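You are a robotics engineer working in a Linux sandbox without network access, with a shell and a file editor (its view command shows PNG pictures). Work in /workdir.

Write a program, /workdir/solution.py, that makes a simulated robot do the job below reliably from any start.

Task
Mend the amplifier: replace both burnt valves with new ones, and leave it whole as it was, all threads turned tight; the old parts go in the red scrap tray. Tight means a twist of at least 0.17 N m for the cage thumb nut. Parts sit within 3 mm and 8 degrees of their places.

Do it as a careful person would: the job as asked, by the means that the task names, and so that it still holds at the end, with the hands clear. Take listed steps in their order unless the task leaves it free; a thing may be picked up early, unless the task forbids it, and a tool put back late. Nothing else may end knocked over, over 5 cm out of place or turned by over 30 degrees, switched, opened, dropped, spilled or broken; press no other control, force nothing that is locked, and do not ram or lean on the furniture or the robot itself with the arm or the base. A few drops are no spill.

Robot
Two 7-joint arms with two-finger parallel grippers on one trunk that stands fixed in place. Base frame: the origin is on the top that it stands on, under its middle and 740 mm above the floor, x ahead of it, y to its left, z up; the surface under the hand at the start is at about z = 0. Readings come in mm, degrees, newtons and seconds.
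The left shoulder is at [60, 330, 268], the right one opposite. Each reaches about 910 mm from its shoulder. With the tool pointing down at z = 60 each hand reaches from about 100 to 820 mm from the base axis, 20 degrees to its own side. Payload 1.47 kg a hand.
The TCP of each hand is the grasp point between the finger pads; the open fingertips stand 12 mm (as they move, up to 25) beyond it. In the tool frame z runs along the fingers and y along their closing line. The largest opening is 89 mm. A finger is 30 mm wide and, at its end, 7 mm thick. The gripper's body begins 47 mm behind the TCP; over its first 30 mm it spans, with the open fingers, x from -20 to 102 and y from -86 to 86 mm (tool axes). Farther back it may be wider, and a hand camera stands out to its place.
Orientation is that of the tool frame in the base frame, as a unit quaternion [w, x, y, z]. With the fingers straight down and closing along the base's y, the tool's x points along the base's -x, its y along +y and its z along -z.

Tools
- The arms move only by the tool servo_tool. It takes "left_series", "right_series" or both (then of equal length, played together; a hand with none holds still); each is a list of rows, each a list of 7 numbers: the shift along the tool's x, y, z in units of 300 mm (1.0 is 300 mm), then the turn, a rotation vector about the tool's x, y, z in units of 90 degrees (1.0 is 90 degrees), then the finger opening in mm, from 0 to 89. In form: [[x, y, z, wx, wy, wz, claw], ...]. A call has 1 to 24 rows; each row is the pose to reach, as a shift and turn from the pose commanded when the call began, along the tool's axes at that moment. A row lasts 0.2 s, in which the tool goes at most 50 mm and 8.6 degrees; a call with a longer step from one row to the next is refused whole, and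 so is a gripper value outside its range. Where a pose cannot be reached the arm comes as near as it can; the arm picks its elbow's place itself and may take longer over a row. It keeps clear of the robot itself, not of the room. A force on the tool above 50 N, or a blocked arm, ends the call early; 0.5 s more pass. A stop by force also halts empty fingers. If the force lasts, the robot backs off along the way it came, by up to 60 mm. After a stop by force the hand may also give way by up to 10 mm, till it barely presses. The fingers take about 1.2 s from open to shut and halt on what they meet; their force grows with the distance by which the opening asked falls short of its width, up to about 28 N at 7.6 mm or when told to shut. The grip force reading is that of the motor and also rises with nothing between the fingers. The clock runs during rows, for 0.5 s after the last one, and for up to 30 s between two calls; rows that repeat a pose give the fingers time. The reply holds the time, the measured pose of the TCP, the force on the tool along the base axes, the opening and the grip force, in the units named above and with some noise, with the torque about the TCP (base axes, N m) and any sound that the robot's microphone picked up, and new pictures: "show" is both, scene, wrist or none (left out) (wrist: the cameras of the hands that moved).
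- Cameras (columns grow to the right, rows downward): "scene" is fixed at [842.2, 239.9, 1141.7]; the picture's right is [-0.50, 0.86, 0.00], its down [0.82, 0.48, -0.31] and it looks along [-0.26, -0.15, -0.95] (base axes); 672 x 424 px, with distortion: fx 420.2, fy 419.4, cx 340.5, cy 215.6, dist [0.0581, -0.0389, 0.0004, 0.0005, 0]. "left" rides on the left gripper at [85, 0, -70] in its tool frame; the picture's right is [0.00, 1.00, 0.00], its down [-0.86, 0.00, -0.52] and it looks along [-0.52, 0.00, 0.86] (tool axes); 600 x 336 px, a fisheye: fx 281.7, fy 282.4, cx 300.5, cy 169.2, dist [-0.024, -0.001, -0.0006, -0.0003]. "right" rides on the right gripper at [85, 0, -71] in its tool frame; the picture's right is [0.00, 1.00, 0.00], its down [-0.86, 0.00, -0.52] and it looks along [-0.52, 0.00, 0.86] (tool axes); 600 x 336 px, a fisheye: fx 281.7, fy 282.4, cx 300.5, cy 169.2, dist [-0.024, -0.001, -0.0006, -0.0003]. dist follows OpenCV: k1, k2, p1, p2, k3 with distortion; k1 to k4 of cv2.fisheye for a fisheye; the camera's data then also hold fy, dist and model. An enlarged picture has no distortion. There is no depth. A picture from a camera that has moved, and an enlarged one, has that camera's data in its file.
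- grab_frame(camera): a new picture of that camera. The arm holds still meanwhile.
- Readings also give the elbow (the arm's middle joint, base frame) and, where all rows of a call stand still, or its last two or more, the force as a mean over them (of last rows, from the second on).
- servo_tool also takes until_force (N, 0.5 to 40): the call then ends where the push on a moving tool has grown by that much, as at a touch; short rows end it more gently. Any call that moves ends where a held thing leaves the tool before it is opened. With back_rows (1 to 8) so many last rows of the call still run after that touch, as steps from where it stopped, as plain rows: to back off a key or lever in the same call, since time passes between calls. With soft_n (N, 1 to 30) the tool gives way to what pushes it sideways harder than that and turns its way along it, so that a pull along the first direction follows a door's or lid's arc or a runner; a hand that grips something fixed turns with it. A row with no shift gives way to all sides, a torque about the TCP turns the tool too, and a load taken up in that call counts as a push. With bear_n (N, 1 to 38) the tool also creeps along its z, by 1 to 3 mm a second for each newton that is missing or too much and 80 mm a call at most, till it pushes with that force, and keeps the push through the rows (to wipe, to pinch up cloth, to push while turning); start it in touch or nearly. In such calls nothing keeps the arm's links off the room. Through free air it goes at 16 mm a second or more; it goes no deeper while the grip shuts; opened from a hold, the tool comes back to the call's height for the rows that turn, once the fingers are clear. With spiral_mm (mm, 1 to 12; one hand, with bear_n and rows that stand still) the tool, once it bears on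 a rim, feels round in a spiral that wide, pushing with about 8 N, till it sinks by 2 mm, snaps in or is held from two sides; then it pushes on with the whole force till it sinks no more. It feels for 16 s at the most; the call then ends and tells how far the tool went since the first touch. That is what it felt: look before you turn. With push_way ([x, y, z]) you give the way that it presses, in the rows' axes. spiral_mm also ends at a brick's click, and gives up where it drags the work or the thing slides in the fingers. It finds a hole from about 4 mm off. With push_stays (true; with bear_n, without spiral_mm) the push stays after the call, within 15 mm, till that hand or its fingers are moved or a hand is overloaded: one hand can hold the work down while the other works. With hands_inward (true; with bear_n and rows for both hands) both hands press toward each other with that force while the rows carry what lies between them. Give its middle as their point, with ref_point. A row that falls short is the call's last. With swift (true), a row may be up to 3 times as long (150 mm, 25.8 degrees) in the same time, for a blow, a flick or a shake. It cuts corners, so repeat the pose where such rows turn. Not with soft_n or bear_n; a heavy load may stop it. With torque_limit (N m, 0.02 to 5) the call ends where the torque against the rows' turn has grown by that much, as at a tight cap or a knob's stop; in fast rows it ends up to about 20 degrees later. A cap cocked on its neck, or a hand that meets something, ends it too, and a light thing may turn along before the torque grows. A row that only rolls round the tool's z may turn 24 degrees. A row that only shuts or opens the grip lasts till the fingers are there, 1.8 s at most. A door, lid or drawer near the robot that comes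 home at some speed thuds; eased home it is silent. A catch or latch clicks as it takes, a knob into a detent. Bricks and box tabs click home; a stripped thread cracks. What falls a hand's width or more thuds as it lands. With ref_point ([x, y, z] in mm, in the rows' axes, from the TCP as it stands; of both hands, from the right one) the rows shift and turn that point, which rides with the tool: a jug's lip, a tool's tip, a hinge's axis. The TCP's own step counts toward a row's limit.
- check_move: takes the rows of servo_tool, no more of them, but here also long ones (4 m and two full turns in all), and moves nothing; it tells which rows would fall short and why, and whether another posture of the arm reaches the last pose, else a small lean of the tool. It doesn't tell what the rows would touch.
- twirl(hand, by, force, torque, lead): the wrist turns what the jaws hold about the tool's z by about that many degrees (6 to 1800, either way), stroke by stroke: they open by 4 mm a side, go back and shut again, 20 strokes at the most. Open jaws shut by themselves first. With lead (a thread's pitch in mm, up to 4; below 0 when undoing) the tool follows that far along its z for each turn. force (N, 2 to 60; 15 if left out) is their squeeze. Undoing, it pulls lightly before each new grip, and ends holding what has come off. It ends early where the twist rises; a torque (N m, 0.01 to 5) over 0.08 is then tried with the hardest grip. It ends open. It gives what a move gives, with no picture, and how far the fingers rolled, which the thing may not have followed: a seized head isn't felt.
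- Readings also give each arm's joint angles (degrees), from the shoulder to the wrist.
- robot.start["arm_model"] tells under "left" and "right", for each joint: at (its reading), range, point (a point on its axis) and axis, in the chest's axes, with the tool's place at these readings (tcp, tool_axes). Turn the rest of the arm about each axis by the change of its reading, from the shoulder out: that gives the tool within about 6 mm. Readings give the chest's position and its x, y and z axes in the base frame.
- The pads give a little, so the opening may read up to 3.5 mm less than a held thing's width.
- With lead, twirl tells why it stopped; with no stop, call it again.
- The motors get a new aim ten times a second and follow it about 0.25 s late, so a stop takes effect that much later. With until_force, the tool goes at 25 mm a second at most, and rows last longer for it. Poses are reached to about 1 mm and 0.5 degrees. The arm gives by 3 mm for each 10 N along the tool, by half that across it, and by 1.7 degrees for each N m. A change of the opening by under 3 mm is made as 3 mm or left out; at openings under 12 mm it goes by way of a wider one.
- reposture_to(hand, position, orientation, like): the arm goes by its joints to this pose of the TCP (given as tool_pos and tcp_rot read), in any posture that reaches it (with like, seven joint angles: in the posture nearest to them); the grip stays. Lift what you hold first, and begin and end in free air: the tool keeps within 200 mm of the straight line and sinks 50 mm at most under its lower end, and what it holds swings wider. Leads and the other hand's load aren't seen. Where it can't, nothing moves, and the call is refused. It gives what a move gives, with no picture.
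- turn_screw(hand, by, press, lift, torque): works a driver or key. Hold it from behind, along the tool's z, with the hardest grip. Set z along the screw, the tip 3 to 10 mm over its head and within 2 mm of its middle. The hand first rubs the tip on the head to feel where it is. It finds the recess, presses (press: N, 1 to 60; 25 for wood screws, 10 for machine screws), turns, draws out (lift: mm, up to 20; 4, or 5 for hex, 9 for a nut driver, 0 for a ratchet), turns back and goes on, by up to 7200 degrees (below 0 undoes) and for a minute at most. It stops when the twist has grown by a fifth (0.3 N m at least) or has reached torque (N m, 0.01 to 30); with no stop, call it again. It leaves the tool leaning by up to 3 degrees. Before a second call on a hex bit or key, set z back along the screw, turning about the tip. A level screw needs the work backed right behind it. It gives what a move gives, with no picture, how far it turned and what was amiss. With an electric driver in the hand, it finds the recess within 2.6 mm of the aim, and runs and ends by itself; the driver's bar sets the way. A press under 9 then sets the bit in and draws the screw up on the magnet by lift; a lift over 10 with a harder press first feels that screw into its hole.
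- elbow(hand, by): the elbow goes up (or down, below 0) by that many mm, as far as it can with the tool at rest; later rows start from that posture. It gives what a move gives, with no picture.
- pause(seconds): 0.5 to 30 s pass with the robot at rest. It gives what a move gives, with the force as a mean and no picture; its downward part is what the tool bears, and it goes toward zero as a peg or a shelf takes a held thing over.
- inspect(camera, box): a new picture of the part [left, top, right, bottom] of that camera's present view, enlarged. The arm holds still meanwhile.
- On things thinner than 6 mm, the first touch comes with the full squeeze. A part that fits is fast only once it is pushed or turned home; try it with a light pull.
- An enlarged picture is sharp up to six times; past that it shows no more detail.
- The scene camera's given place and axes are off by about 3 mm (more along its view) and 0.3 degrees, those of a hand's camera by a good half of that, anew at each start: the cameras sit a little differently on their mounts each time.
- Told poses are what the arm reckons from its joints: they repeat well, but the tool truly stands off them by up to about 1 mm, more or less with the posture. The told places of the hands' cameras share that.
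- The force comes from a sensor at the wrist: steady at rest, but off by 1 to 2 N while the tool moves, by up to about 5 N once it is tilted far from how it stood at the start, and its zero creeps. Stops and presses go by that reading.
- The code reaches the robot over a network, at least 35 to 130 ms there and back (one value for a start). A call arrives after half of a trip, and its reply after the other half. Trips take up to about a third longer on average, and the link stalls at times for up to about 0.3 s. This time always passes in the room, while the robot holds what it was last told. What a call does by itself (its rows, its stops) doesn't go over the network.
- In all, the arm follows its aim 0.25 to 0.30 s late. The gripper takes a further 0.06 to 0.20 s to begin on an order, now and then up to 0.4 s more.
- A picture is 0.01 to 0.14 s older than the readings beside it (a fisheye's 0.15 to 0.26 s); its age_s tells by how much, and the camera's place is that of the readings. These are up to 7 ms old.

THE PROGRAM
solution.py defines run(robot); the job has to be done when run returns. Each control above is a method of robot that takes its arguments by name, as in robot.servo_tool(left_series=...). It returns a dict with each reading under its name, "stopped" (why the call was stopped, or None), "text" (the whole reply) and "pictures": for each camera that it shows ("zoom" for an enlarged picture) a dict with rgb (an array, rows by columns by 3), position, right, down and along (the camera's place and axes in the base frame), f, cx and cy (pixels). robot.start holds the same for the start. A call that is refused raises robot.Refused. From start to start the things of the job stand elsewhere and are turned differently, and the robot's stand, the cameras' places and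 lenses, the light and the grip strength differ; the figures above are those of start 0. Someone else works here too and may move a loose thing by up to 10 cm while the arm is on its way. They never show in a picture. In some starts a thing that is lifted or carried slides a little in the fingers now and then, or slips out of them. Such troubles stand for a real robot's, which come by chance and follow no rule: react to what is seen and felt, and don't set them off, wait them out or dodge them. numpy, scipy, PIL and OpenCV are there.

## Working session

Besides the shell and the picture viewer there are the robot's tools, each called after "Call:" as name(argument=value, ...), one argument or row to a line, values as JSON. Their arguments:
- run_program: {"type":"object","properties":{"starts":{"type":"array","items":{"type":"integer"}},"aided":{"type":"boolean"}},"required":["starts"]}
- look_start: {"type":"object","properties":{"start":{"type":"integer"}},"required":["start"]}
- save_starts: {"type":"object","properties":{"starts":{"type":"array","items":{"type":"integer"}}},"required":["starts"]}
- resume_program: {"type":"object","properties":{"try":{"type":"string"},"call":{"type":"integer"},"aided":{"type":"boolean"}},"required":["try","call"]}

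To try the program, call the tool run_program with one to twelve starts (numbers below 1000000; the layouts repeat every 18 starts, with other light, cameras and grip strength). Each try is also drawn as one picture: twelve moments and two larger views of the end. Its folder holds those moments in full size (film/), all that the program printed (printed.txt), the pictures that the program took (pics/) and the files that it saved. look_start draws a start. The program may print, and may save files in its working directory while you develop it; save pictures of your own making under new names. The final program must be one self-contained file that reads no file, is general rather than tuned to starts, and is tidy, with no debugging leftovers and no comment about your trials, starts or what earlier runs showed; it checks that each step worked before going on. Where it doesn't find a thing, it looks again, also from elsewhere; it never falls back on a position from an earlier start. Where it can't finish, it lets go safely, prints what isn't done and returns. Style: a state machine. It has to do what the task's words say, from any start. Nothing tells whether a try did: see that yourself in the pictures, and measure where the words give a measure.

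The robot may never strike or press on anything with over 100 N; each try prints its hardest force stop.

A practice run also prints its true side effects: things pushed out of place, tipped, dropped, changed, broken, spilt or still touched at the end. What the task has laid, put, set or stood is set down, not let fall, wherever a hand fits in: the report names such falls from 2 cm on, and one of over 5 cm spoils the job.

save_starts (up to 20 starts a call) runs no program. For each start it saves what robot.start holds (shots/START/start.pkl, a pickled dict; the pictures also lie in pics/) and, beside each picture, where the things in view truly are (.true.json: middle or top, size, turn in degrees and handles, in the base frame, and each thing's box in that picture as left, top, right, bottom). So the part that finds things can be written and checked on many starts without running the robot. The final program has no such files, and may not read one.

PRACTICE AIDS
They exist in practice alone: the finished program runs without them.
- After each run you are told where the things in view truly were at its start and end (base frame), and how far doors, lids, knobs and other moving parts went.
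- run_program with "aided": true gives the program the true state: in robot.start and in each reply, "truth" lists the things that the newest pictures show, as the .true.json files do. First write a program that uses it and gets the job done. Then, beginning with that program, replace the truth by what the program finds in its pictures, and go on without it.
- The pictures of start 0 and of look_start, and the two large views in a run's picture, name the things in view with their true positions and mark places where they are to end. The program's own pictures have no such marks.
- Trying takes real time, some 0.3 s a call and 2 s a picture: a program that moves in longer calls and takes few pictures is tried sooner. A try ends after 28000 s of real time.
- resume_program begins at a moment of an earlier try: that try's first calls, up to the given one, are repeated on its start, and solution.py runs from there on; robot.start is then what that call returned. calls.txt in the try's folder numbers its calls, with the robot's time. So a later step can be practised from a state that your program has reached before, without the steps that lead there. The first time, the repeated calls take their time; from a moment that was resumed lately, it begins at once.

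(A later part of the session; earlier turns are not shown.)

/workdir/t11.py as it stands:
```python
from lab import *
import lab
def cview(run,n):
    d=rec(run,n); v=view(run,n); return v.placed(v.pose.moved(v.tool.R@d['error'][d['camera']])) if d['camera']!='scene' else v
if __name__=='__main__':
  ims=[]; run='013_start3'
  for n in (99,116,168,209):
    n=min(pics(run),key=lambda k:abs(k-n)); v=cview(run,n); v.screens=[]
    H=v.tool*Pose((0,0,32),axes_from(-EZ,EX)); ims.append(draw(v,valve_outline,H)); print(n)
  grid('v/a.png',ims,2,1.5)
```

View /workdir/v/a.png

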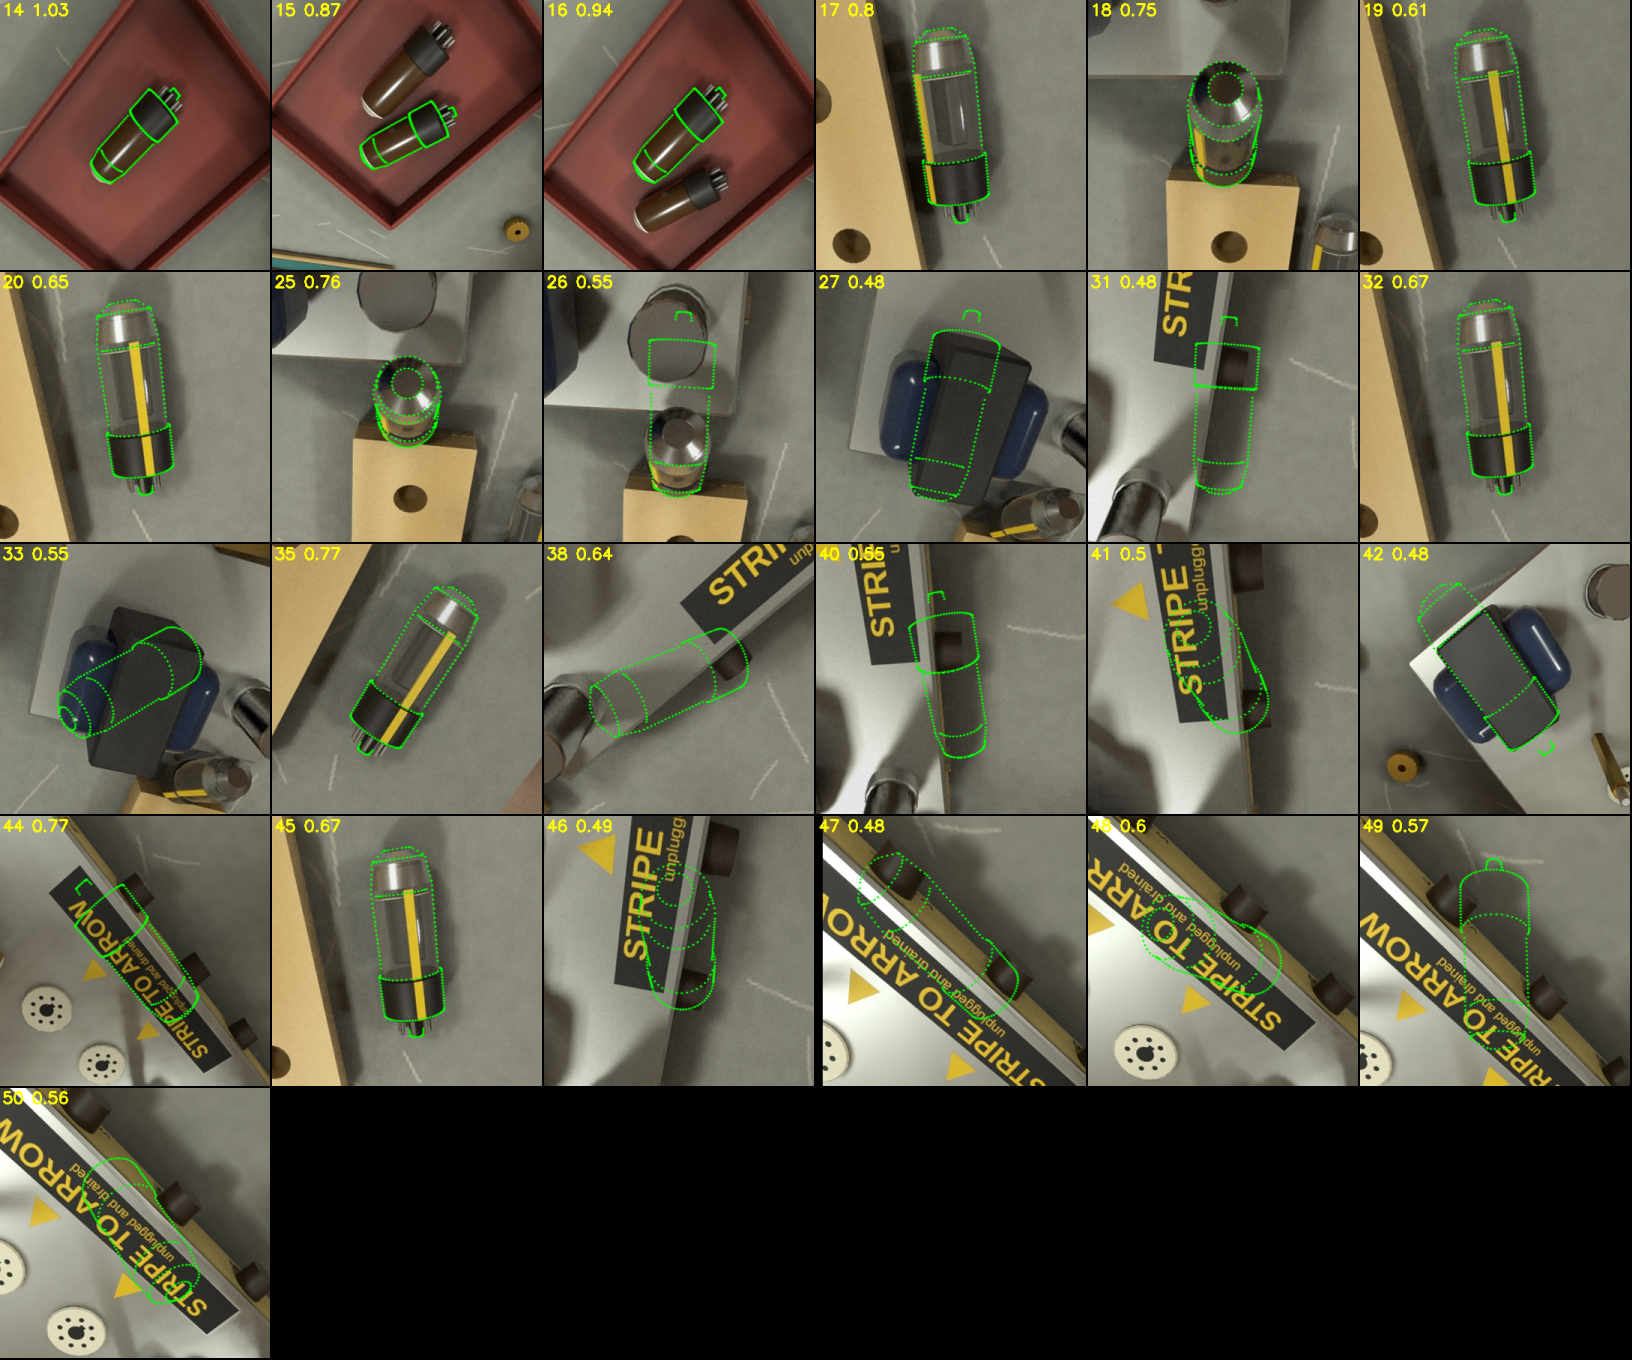

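```bash
cd /workdir; ls; wc -l src/*.py
```

```text
__pycache__
dbg.py
lab.py
m1.py
m2.py
m3.py
m4.py
m_a.txt
m_b.txt
mk.sh
mock.py
mocks.sh
mont.py
old
pics
pk.py
runs
shots
solution.py
src
start0
sumtruth.py
t1.py
t10.py
t11.py
t12.py
t13.py
t14.py
t15.py
t16.py
t17.py
t2.py
t3.py
t4.py
t5.py
t6.py
t7.py
t8.py
t9.py
ts.sh
tt.sh
v
   147 src/a_geom.py
   224 src/b_arm.py
    70 src/base0.py
   136 src/c_view.py
   191 src/d_fit.py
    91 src/dev.py
    19 src/e1.py
     3 src/e10.py
     3 src/e11.py
    22 src/e2.py
    31 src/e3.py
    25 src/e4.py
    57 src/e5.py
    39 src/e6.py
    25 src/e7.py
    17 src/e8.py
    32 src/e9.py
    79 src/e_plan.py
   206 src/f_things.py
   163 src/g_room.py
   436 src/h_hand.py
   635 src/i_job.py
  2651 total
```

```bash
cd /workdir; cat src/f_things.py; cat t17.py
```

```text
# ---------------------------------------------------------------- the things of the job
# The amplifier's frame lies on the table under the middle of the cage, x along it, the arrows toward -y.

DECK, SOCKET_TOP, STUD_TOP, TRANSFORMER_TOP = 50.0, 54.0, 153.0, 110.0
CAGE_HEIGHT, NUT_HEIGHT, BLOCK_HEIGHT, TRAY_FLOOR = 92.5, 12.0, 23.0, 3.0
POST_X, SOCKET_X, HOLE_X = 68.0, 26.0, 37.0
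CAGE_TOP = DECK + CAGE_HEIGHT


def cage_pattern(floor):
    top = floor + CAGE_HEIGHT
    return [(spots(both(0, 16, 32, 48), (-17, 0, 17), top) + spots(both(79), both(21), top), "red", 3),
            (spots(both(100, 115), (-15, 0, 15), top) + spots(both(0, 35, 70), both(42), top), "red", -2)]


def on_leaflet(*places):
    return [(across, -96 + 136 * z / 265, z) for across, z in places]


AMPLIFIER_PATTERN = [(spots(both(116, 139, 162), (15, 33), TRANSFORMER_TOP), "dark", 2),
                     (spots(both(0, 20, 40, 60, 70), (-62, -52), DECK), "pale", -1),
                     (spots(both(26), [-36], DECK), "yellow", 0.3),
                     (spots(both(100, 115), (-65, -50, -35), DECK), "pale", 0.5),
                     (spots(both(139), (-28, 76), TRANSFORMER_TOP) + spots(both(186), (15, 33), TRANSFORMER_TOP)
                      + spots(both(0, 40), (45, 65), DECK), "dark", -1)]
TRAY_PATTERN = [(spots(both(0, 30, 64), both(0, 45, 89), 15), "red", 1),
                (spots(both(88), both(0, 40, 80), 15) + spots(both(0, 28, 56), both(113), 15), "red", -1)]
BLOCK_PATTERN = [(spots(both(0, 18, 50, 69), both(29), BLOCK_HEIGHT) + spots(both(0, 66), [0], BLOCK_HEIGHT), "wood", 1),
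                 (spots(both(0, 30, 60), both(45), BLOCK_HEIGHT) + spots(both(85), both(0, 22), BLOCK_HEIGHT),
                  "wood", -1)]
LEAFLET_PATTERN = [(on_leaflet((-42, 80), (43, 72), (85, 72), (181, 72), (-20, 50), (15, 50), (131, 44),
                               (-182, 190), (-90, 180)), "dark", 1),
                   (on_leaflet((-12, 80), (10, 80), (122, 62), (144, 62), (134, 198)), "red", 1),
                   (on_leaflet(*((x, z) for x in (-138, -40, 0, 40, 100, 165) for z in (16, 110)), (63, 72), (-65, 72)),
                    "pale", 1)]


def nut_pattern(floor):
    top = floor + NUT_HEIGHT
    return [(ring(8, 8, top), "yellow", 1), (ring(24, 12, top), "yellow", -1)]


def amplifier_boxes(pose):
    boxes = [box(pose, both(180), (-75, 75), (0, DECK)), box(pose, both(70), (-89, -75), (12, 38))]
    for side in (-1, 1):
        boxes += [box(pose, (side * 109, side * 169), (9, 39), (DECK, TRANSFORMER_TOP)),
                  box(pose, (side * 113, side * 165), (-14, 62), (DECK, 104)),
                  box(pose, (side * 132, side * 158), (-61, -35), (DECK, 100)),
                  box(pose, (side * POST_X - 5, side * POST_X + 5), both(5), (DECK, STUD_TOP))]
    return boxes


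def cage_box(pose):
    """The cage's frame lies in the middle of its lower rim."""
    return box(pose, both(84), both(26), (0, CAGE_HEIGHT))


def tray_boxes(pose):
    return [box(pose, both(75), both(100), (0, TRAY_FLOOR))] + [
        wall for side in (-1, 1) for wall in (box(pose, (side * 71, side * 75), both(100), (0, 30)),
                                              box(pose, both(75), (side * 96, side * 100), (0, 30)))]


def block_boxes(pose):
    return [box(pose, both(75), both(35), (0, BLOCK_HEIGHT))]


def leaflet_boxes(pose):
    board = pose * Pose((0, -96, 0), turn(EX, -27.2))
    return [box(board, both(215), (-8, 60), (0, 305)), box(pose, both(215), (-100, 100), (0, 10))]


def amplifier_outline(caged):
    rows = [oblong_edge(-180, 180, -75, 75, DECK, 0, 12), oblong_edge(-75, 75, -68, -47, DECK, 1),
            oblong_edge(109, 169, 9, 39, TRANSFORMER_TOP), oblong_edge(-169, -109, 9, 39, TRANSFORMER_TOP)]
    if caged:
        rows.append(oblong_edge(-84, 84, -26, 26, CAGE_TOP))
    else:
        rows += [round_edge(vec(x, 0, SOCKET_TOP), 15, 0, 20) for x in both(SOCKET_X)]
    return lambda eye: np.vstack(rows)


def socket_outline(eye):
    holes = [round_edge(8.73 * level(22.5 + 45 * k), 1.4, 1, 8) for k in range(8)]
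    keyed = round_edge(np.zeros(3), 4.3, 1, 32)
    return np.vstack(holes + [keyed[keyed[:, 0] < 3.8]])


def nut_outline(eye):
    """The nut's frame lies in the middle of its lower face."""
    top = np.vstack([round_edge(EZ * NUT_HEIGHT, 11.7, 0, 64), round_edge(EZ * NUT_HEIGHT, 3.3, 0, 24)])
    sides = lathe_edges([(0, 11.8), (NUT_HEIGHT, 11.8)], eye)
    return np.vstack([top, sides[sides[:, 2] < NUT_HEIGHT - 0.1]])


def stud_outline(eye):
    """The stud's frame is that of a nut that sits on it."""
    top = STUD_TOP - CAGE_TOP
    sides = lathe_edges([(0, 3), (top - 1.5, 3), (top, 2)], eye, 0, 0.6)
    return np.vstack([round_edge(EZ * top, 2, 0, 24), sides[(sides[:, 2] > 1) & (sides[:, 2] < top - 0.1)]])


def cage_outline(eye):
    holes = [round_edge(vec(x, 0, CAGE_HEIGHT), 3.7, 0, 24) for x in both(POST_X)]
    return np.vstack(holes + [oblong_edge(-84, 84, -26, 26, CAGE_HEIGHT, 0, 3)])


def block_outline(eye):
    return np.vstack([oblong_edge(-75, 75, -35, 35, BLOCK_HEIGHT, -1, 4)]
                     + [round_edge(vec(x, 0, BLOCK_HEIGHT), 10.5, 1, 16) for x in both(HOLE_X)])


def tray_outline(eye):
    return oblong_edge(-75, 75, -100, 100, 30, 0, 10)


# A valve's frame lies in its middle, z toward its top, x toward its stripe.
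VALVE_TIP, VALVE_BASE, VALVE_TOP = -44.0, -20.0, 44.0
LYING_HEIGHT, STANDING_HEIGHT, SEATED_HEIGHT = 15.3, 54.0, 84.0
VALVE_TINTS = [((-26, -20, -14), "black", 3), ((-38,), "dark", 1), ((2, 10, 18), "dark", 1), ((10, 18, 36), "black", -1),
               ((-56, -62), "dark", -1)]


def valve_outline(eye):
    toward = unit(eye * (1, 1, 0))
    base = lathe_edges([(-30.2, 15.8), (-10.5, 15.8)], eye, 1)
    glass = lathe_edges([(-7, 14.3), (29, 14.3), (39, 12.2), (40.7, 12.1), (44.6, 6)], eye, 0, 2.0)
    rings = np.vstack([round_edge(EZ * z, r, 0, 40) for z, r in ((-10, 15.2), (27, 12.5), (40.7, 12.0))])
    rows = [base[(base[:, 2] < -10.6) | (base[:, 6:9] @ toward > -4)], glass[glass[:, 2] > -6.9],
            rings[rings[:, 6:9] @ toward > 0.3]]
    if eye[2] > VALVE_TOP + 0.3 * math.hypot(eye[0], eye[1]):
        rows.append(round_edge(EZ * 44.6, 6, 0, 24))
    if eye[2] < 0.5 * math.hypot(eye[0], eye[1]):
        spigot = lathe_edges([(-43.7, 3.4), (-40, 3.9)], eye, 1, 1.0)
        rows.append(spigot[spigot[:, 2] < -40.5])
    return np.vstack(rows)


def resting_valve(slope, floor):
    """A valve on a floor, its base over the origin, its axis along x and raised by the slope, its own x upward."""
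    R = axes_from(turn(EY, -slope) @ EX, EZ)
    rise = math.sin(math.radians(slope))
    height = max(16 * math.cos(math.radians(slope)) + 10 * max(rise, 0), 24 * rise + 4)
    return Pose(EZ * (floor + height) - R[:, 2] * VALVE_BASE, R)


def base_pattern(floor):
    """The black base of a valve that rests on that floor."""
    return [(ring(4, 4, floor + 18) + ring(10, 8, floor + 18), "black", 2), (ring(30, 12, floor + 18), "black", -1)]


def valve_likeness(views, pose, screens):
    """How well the tints along a fitted valve's axis suit it, from -1 to 1."""
    total = 0.0
    for zs, tint, weight in VALVE_TINTS:
        matches = []
        for view in views:
            uv, seen = view.sees(pose(np.outer(zs, EZ)), screens)
            matches += list(2 * tint_of(sample(view.colours(1.5, pose.p), uv[seen]), tint) - 1)
        total += weight * np.mean(matches or [0])
    return total / sum(abs(weight) for _, _, weight in VALVE_TINTS)


def looks_burnt(views, pose):
    """Whether a valve's glass is brown."""
    axis = pose(np.outer((0, 6, 12, 18, 24), EZ))
    r, g, b = np.vstack([sample(view.colours(1.5, pose.p), view.project(axis)) for view in views]).T + 0.03
    return np.median((r - b) / g) > 0.27


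def fit_loose_valve(views, near, screens):
    """The best (merit, pose) for a valve that lies or leans with its base about over that point of a floor."""
    poses = [flat_pose(near[0], near[1], yaw) * resting_valve(slope, near[2])
             for slope, step in ((-2, 8), (20, 10), (38, 12), (54, 15)) for yaw in range(0, 360, step)]
    shifts = np.array(spots(np.arange(-15, 16, 2.5), np.arange(-15, 16, 2.5), 0))
    merits = scan_outline(views, valve_outline, poses, shifts, 1.5, screens)
    guesses, results = [], []
    for k in np.argsort(-merits.max(1)):
        if len(guesses) < 6 and all(angle_between(poses[k].R[:, 2], other.R[:, 2]) > 22 for other in guesses):
            guesses.append(poses[k].moved(shifts[merits[k].argmax()]))
    for guess in guesses:
        fit = fit_outline(views, valve_outline, guess, [3, 3, 3, 7, 7, 0], screens)
        results.append((fit.support + 0.4 * valve_likeness(views, fit.pose, screens), fit.pose))
    return max(results, key=lambda result: result[0])


def stripe_turned(views, pose, screens=()):
    """The valve's pose with its x toward the stripe, and how clearly the stripe shows."""
    angles = np.arange(0, 360, 2)
    radial = np.array([level(angle) for angle in angles])
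    heights = np.r_[np.arange(-28, -11, 2), np.arange(-6, 25, 3)]
    points = pose(radial[:, None] * np.where(heights < -10, 16.2, 15.0)[:, None] + np.outer(heights, EZ))
    found, looked = np.zeros(len(angles)), np.full(len(angles), 4.0)
    for view in views:
        uv, seen = view.sees(points, screens)
        facing = ramp(radial @ unit(pose.inverse()(view.pose.p) * (1, 1, 0)), 0.25, 0.5)[:, None] * seen
        found += (tint_of(sample(view.colours(0.3, pose.p), uv), "yellow") * facing).sum(1)
        looked += facing.sum(1)
    share = found / looked
    inner, outer = (ndimage.uniform_filter1d(share, width, mode="wrap") for width in (7, 21))
    peak = int(np.argmax(inner - outer))
    near = np.arange(peak - 7, peak + 8)
    weights = np.maximum(share[near % len(angles)] - 0.3 * inner[peak], 1e-6)
    return pose * flat_pose(0, 0, 2 * np.average(near, weights=weights)), 1.5 * (inner - outer)[peak]


from t11 import *
import re
def dataset(runs):
    out=[]
    for run in runs:
        last=[]; fresh=False; ck=None
        for l in open(rundir(run)+'/trace.txt'):
            m=re.match(r'== (\w+) \(call (\d+)',l)
            if m: ck=f'{run}/ck_{int(m[2]):03d}_{m[1]}'; st=m[1]
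            m=re.match(r'#(\d+) .* inspe',l)
            if m: last=(last if fresh else [])+[int(m[1])]; fresh=True
            m=re.match(r'\s+fit_loose_valve (\S+) \[(.*?)\] yaw \S+ z\[(.*?)\]',l)
            if m:
                fresh=False; p=np.array(eval(m[2])); z=np.array(eval(m[3]))
                ns=last[-1:] if st=='check_tray' else last[-2:]
                if out and out[-1]['ns']==ns and norm(out[-1]['pose'].p-p)<3: continue
                out.append(dict(run=run,ns=ns,ck=ck,merit=float(m[1]),pose=Pose(p,axes_from(z,EZ)),st=st))
    return out
if __name__=='__main__':
    D=dataset(['015_start71','016_start70','016_start67','018_start85']); ims=[]
    for k,d in enumerate(D):
        print(k,d['run'],d['ns'],d['merit'],d['pose'].p,d['pose'].R[:,2].round(2))
        if d['run']=='018_start85' and d['merit']>.47:
            v=cview(d['run'],d['ns'][0]); im=draw(v,valve_outline,d['pose']); u=v.project(d['pose'].p).astype(int)
            im=cv2.copyMakeBorder(im,200,200,200,200,0)[u[1]+20:u[1]+380,u[0]+20:u[0]+380].copy(); cv2.putText(im,f"{k} {d['merit']}",(3,20),0,.7,(0,255,255),2); ims.append(im)
    grid('v/a.png',ims,6,0.75)
```

```bash
cd /workdir; cat src/a_geom.py src/c_view.py src/e_plan.py
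```

```text
"""Mends the amplifier: takes off the thumb nuts and the cage, scraps the two burnt valves, plugs in the new ones
with their stripes to the arrows, and puts the cage back under tight nuts.

Lengths are in mm, angles in degrees, forces in N. Things are found roughly by their colours and then exactly by
fitting their outlines to pictures. The state machine is the class Job, at the end."""

import collections
import copy
import itertools
import math

import cv2
import numpy as np
from scipy import ndimage, spatial
from scipy.spatial.transform import Rotation

EX, EY, EZ = np.eye(3)
DOWN = np.diag([-1.0, 1.0, -1.0])
HANDS = ("left", "right")


# ---------------------------------------------------------------- geometry

def vec(*values):
    return np.array(values, float)


def norm(v):
    return float(np.linalg.norm(v))


def unit(v):
    return np.asarray(v, float) / max(norm(v), 1e-12)


def wrap(degrees, period=360.0):
    return (degrees + period / 2) % period - period / 2


def turn(axis, degrees):
    return Rotation.from_rotvec(unit(axis) * math.radians(degrees)).as_matrix()


def rotvec(R):
    return Rotation.from_matrix(R).as_rotvec(degrees=True)


def from_rotvec(w):
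    return Rotation.from_rotvec(w, degrees=True).as_matrix()


def heading(v):
    return math.degrees(math.atan2(v[1], v[0]))


def level(degrees):
    return vec(math.cos(math.radians(degrees)), math.sin(math.radians(degrees)), 0)


def angle_between(a, b):
    return math.degrees(math.acos(np.clip(unit(a) @ unit(b), -1, 1)))


def axes_from(z, x):
    """The frame with this z whose x lies as near to the given x as it can."""
    z = unit(z)
    x = unit(x - (x @ z) * z)
    return np.column_stack([x, np.cross(z, x), z])


def pointing_down(camera_side, lean=0.0):
    """Tool axes with the camera at that heading; a lean swings the fingers toward the camera's side."""
    return axes_from(-EZ, level(camera_side)) @ turn(EY, lean)


class Pose:
    """A rigid placement: a frame's origin p and axes R."""

    def __init__(self, p, R):
        self.p, self.R = np.array(p, float), np.array(R, float)

    def __mul__(self, other):
        return Pose(self.p + self.R @ other.p, self.R @ other.R)

    def __call__(self, points):
        return np.asarray(points, float) @ self.R.T + self.p

    def inverse(self):
        return Pose(-self.R.T @ self.p, self.R.T)

    def moved(self, shift):
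        return Pose(self.p + shift, self.R)

    def advanced(self, distance):
        return self.moved(self.R[:, 2] * distance)

    def toward(self, other, share):
        w = rotvec(self.R.T @ other.R)
        return Pose(self.p + share * (other.p - self.p), self.R @ from_rotvec(share * w))

    def gap(self, other):
        return norm(other.p - self.p), norm(rotvec(self.R.T @ other.R))

    @property
    def yaw(self):
        return heading(self.R[:, 0])


def flat_pose(x, y, yaw, z=0.0):
    return Pose([x, y, z], turn(EZ, yaw))


# A box is a (pose, low corner, high corner).

def box(pose, xs, ys, zs):
    return pose, vec(min(xs), min(ys), min(zs)), vec(max(xs), max(ys), max(zs))


def rod(a, b, radius):
    way = b - a
    return box(Pose(a, axes_from(way, np.cross(way, EZ + 0.01 * EX))), (-radius, radius), (-radius, radius),
               (-radius / 2, norm(way) + radius / 2))


def hidden_by(boxes, eye, points):
    """Which points lie behind one of the boxes, seen from the eye."""
    hidden = np.zeros(points.shape[:-1], bool)
    for pose, low, high in boxes:
        inverse = pose.inverse()
        start = inverse(eye)
        way = inverse(points) - start
        way[np.abs(way) < 1e-9] = 1e-9
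        a, b = (low - start) / way, (high - start) / way
        enter, leave = np.minimum(a, b).max(-1), np.maximum(a, b).min(-1)
        hidden |= (enter < leave) & (enter < 1) & (leave > 0)
    return hidden


def distance_to(boxes, points):
    """How far each point is from the nearest box; negative inside one."""
    nearest = np.full(points.shape[:-1], np.inf)
    for pose, low, high in boxes:
        beyond = np.abs(pose.inverse()(points) - (low + high) / 2) - (high - low) / 2
        nearest = np.minimum(nearest, np.linalg.norm(np.maximum(beyond, 0), axis=-1) + np.minimum(beyond.max(-1), 0))
    return nearest


# ---------------------------------------------------------------- pictures

BOX_LATTICE = np.stack(np.meshgrid(*[np.linspace(0, 1, 4)] * 3), -1).reshape(-1, 3)


def ramp(value, low, high):
    return np.clip((value - low) / (high - low), 0, 1)


def sample(image, uv):
    """Bilinear samples of an image at pixel places of any shape."""
    flat = uv.reshape(-1, 2).astype(np.float32)
    count = len(flat)
    padded = np.zeros((math.ceil(max(count, 1) / 1024) * 1024, 2), np.float32)
    padded[:count] = flat
    values = cv2.remap(image, padded.reshape(-1, 1024, 2), None, cv2.INTER_LINEAR, borderMode=cv2.BORDER_REPLICATE)
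    return values.reshape(-1, *image.shape[2:])[:count].reshape(uv.shape[:-1] + image.shape[2:])


class View:
    """A picture with its camera, the pose of the tool that carried it and the boxes that may hide things in it."""

    def __init__(self, picture, tool=None, screens=(), grey=None):
        self.rgb, self.grey = np.asarray(picture["rgb"]), grey
        self.size = vec(self.rgb.shape[1], self.rgb.shape[0])
        u, _, vt = np.linalg.svd(np.column_stack([picture[k] for k in ("right", "down", "along")]))
        self.pose = Pose(picture["position"], u @ vt)
        self.f = vec(picture["f"], picture.get("fy", picture["f"]))
        self.centre = vec(picture["cx"], picture["cy"])
        self.model, self.dist = picture.get("model"), picture.get("dist")
        self.tool, self.screens, self.blurred = tool, list(screens), {}

    def placed(self, pose):
        """The same picture, taken as seen from another camera pose."""
        view = copy.copy(self)
        view.pose = pose
        return view

    def project(self, points):
        c = (np.asarray(points, float) - self.pose.p) @ self.pose.R
        if self.model == "fisheye":
            r = np.maximum(np.hypot(c[..., 0], c[..., 1]), 1e-9)
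            a = np.minimum(np.arctan2(r, c[..., 2]), 1.8)
            xy = c[..., :2] * (a * np.polyval([*self.dist[::-1], 1], a * a) / r)[..., None]
        else:
            xy = c[..., :2] / np.maximum(c[..., 2:], 1e-3)
            if self.model == "radial":
                k1, k2, p1, p2, k3 = self.dist
                x, y = xy[..., 0], xy[..., 1]
                r2 = np.minimum(x * x + y * y, 1.6)
                gain = 1 + k1 * r2 + k2 * r2 ** 2 + k3 * r2 ** 3
                xy = np.stack([x * gain + 2 * p1 * x * y + p2 * (r2 + 2 * x * x),
                               y * gain + p1 * (r2 + 2 * y * y) + 2 * p2 * x * y], -1)
        return xy * self.f + self.centre

    def within(self, uv, border=1.0):
        inside = np.all((uv >= border) & (uv <= self.size - 1 - border), axis=-1)
        if self.model == "fisheye":
            inside &= np.linalg.norm((uv - self.centre) / self.f, axis=-1) < 1.03
        return inside

    def sees(self, points, screens=()):
        """The points' pixels, and which of them are in sight."""
        uv = self.project(points)
        seen = self.within(uv)
        seen[seen] = ~hidden_by(self.screens + list(screens), self.pose.p, points[seen])
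        return uv, seen

    def mask(self, boxes=()):
        """1 at the pixels that neither these boxes nor the robot cover."""
        clear = np.ones(self.rgb.shape[:2], np.uint8)
        for pose, low, high in self.screens + list(boxes):
            points = pose(low + (high - low) * BOX_LATTICE)
            uv = self.project(points[(points - self.pose.p) @ self.pose.R[:, 2] > 10])
            if len(uv) > 2:
                cv2.fillConvexPoly(clear, cv2.convexHull(np.clip(uv, -9000, 9000).astype(np.int32)), 0)
        return clear

    def colours(self, grain, point):
        """The picture in units of the table's grey, blurred over that many millimetres at the point."""
        key = "tints", round(max(0.6, grain * self.scale(point)), 1)
        if key not in self.blurred:
            self.blurred[key] = cv2.GaussianBlur((self.rgb / self.grey).astype(np.float32), (0, 0), key[1])
        return self.blurred[key]

    def table_grey(self):
        xs, ys = np.meshgrid(np.arange(350, 780, 8.0), np.arange(-500, 500, 8.0))
        uv, seen = self.sees(np.stack([xs, ys, 0 * xs], -1))
        colours = sample(self.rgb, uv[seen]).astype(float) + 1
        return np.median(colours[colours.max(1) < 1.3 * colours.min(1)], 0)

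    def scale(self, point):
        """Pixels to the millimetre at that point."""
        offset = point - self.pose.p
        return self.f[0] / (norm(offset) if self.model == "fisheye" else max(offset @ self.pose.R[:, 2], 1.0))

    def softened(self, blur):
        """The picture's logarithm, blurred, so that edges count by their contrast."""
        key = round(blur, 1)
        if key not in self.blurred:
            self.blurred[key] = cv2.GaussianBlur(np.log(self.rgb.astype(np.float32) + 20), (0, 0), key)
        return self.blurred[key]


class Camera:
    """The scene camera, or one that rides on an arm; error is how far it sits off its told place, in tool axes."""

    def __init__(self, link, name, arms):
        self.link, self.name, self.arms, self.arm = link, name, arms, arms.get(name)
        self.error, self.grey = np.zeros(3), None
        self.lens = self.view_of(link.latest["pictures"][name])
        self.grey = self.lens.grey = self.lens.table_grey()
        self.mount = self.arm.pose.inverse() * self.lens.pose if self.arm else None

    def view_of(self, picture):
        screens = [box for arm in self.arms.values() for box in arm.shape(with_camera=arm is not self.arm)]
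        view = View(picture, self.arm.pose if self.arm else None, screens, self.grey)
        return view.placed(view.pose.moved(view.tool.R @ self.error)) if self.arm else view

    def whole(self):
        return self.view_of(self.link.call("grab_frame", camera=self.name)["pictures"][self.name])

    def close_up(self, point, radius):
        """An enlarged picture of a ball round the point."""
        lens = self.lens.placed(self.arm.pose * self.mount) if self.arm else self.lens
        half = min(max(16.0, radius * lens.scale(point)), lens.size[0] / 2)
        middle = np.clip(lens.project(point), 16, lens.size - 16)
        box = np.r_[np.maximum(middle - half, 0), np.minimum(middle + half, lens.size)]
        return self.view_of(self.link.call("inspect", camera=self.name, box=[int(v) for v in box])["pictures"]["zoom"])

    def vantage(self, point, axes, distance, slant=18.0):
        """The tool's pose with these axes that shows the point from that far, clear of the fingers."""
        ray = vec(-math.sin(math.radians(slant)), 0, math.cos(math.radians(slant)))
        return Pose(point - axes @ (self.mount.p + distance * ray), axes)


# ---------------------------------------------------------------- finding things by their colours
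# A pattern is a list of (points, tint, weight): where on a thing that tint shows, or, with a weight below 0, does not.

def tint_of(colours, tint):
    """How well colours, in units of the table's grey, match a tint: 0 to 1."""
    r, g, b = np.moveaxis(colours + 0.03, -1, 0)
    light, warm, cool = (r + g + b) / 3, r / g, b / g
    if tint == "red":
        return ramp(warm, 1.3, 1.55) * ramp(cool, 0.7, 0.85)
    if tint == "wood":
        return ramp(-cool, -0.93, -0.85) * ramp(-warm, -1.45, -1.3) * ramp(light, 0.6, 0.9)
    if tint == "yellow":
        return ramp(-cool, -0.75, -0.55) * ramp(warm, 0.95, 1.08) * ramp(-warm, -1.7, -1.45)
    if tint == "dark":
        return ramp(-light, -0.8, -0.45) * ramp(-warm, -1.5, -1.3) * ramp(warm, 0.6, 0.75)
    if tint == "black":
        return ramp(-light, -0.75, -0.3) * ramp(-warm, -1.3, -1.15) * ramp(warm, 0.75, 0.88) * ramp(cool, 0.72, 0.88)
    neutral = ramp(-np.hypot(warm - 1, cool - 1), -0.16, -0.09)
    return neutral * ramp(light, 0.5, 0.65) * (ramp(-light, -1.6, -1.35) if tint == "table" else 1)


def spots(xs, ys, z):
    return [(x, y, z) for x in xs for y in ys]


def ring(radius, count, z):
    return [(*(radius * level(k * 360 / count))[:2], z) for k in range(count)]


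def both(*values):
    return [*values, *(-v for v in values)]


class Plan:
    """Pictures laid out on level planes over a part of the table."""

    def __init__(self, views, centre, half, step, hidden=()):
        self.step, self.centre, self.layers = step, vec(centre[0], centre[1], 0), {}
        self.half = np.ceil(np.broadcast_to(half, 2) / step).astype(int)
        self.pictures = [(view, view.colours(0.4 * step, self.centre), view.mask(hidden)) for view in views]

    def cells(self, z, rim=0):
        xs, ys = (np.arange(-n - rim, n + rim + 1) * self.step for n in self.half)
        return self.centre + np.stack([*np.meshgrid(xs, ys, indexing="ij"), np.full((len(xs), len(ys)), z)], -1)

    def tints(self, z, tint, rim=0):
        """For each picture: the tint's match at each cell, and whether the cell is in sight."""
        if (z, rim) not in self.layers:
            cells = self.cells(z, rim)
            places = [view.project(cells) for view, _, _ in self.pictures]
            self.layers[z, rim] = [(sample(colours, uv), view.within(uv) & (sample(mask, uv) > 0))
                                   for (view, colours, mask), uv in zip(self.pictures, places)]
        return (np.array([tint_of(colours, tint) for colours, _ in self.layers[z, rim]]),
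                np.array([seen for _, seen in self.layers[z, rim]]))

    def locate(self, pattern, yaws, count=1, apart=40.0):
        """The best places for a pattern: (merit from -1 to 1, pose) pairs."""
        probes = [(point, tint, weight / len(points)) for points, tint, weight in pattern for point in points]
        rim = math.ceil(max(math.hypot(x, y) for (x, y, _), _, _ in probes) / self.step)
        evidence = {}
        for z, tint in {(z, tint) for (_, _, z), tint, _ in probes}:
            match, seen = self.tints(z, tint, rim)
            evidence[z, tint] = (((2 * match - 1) * seen).sum(0) / np.maximum(seen.sum(0), 1)).astype(np.float32)
        nx, ny = 2 * self.half + 1
        merits = np.zeros((len(yaws), nx, ny), np.float32)
        for merit, yaw in zip(merits, yaws):
            R = turn(EZ, yaw)
            for point, tint, weight in probes:
                i, j = rim + np.rint(R[:2] @ point / self.step).astype(int)
                merit += np.float32(weight) * evidence[point[2], tint][i:i + nx, j:j + ny]
        merits /= sum(abs(weight) for _, _, weight in pattern)
        best, cells, found = merits.max(0), self.cells(0.0), []
        for _ in range(count):
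            i, j = np.unravel_index(best.argmax(), best.shape)
            found.append((float(best[i, j]), Pose(cells[i, j], turn(EZ, yaws[merits[:, i, j].argmax()]))))
            best[np.linalg.norm(cells - cells[i, j], axis=-1) < apart] = -1
        return found
```

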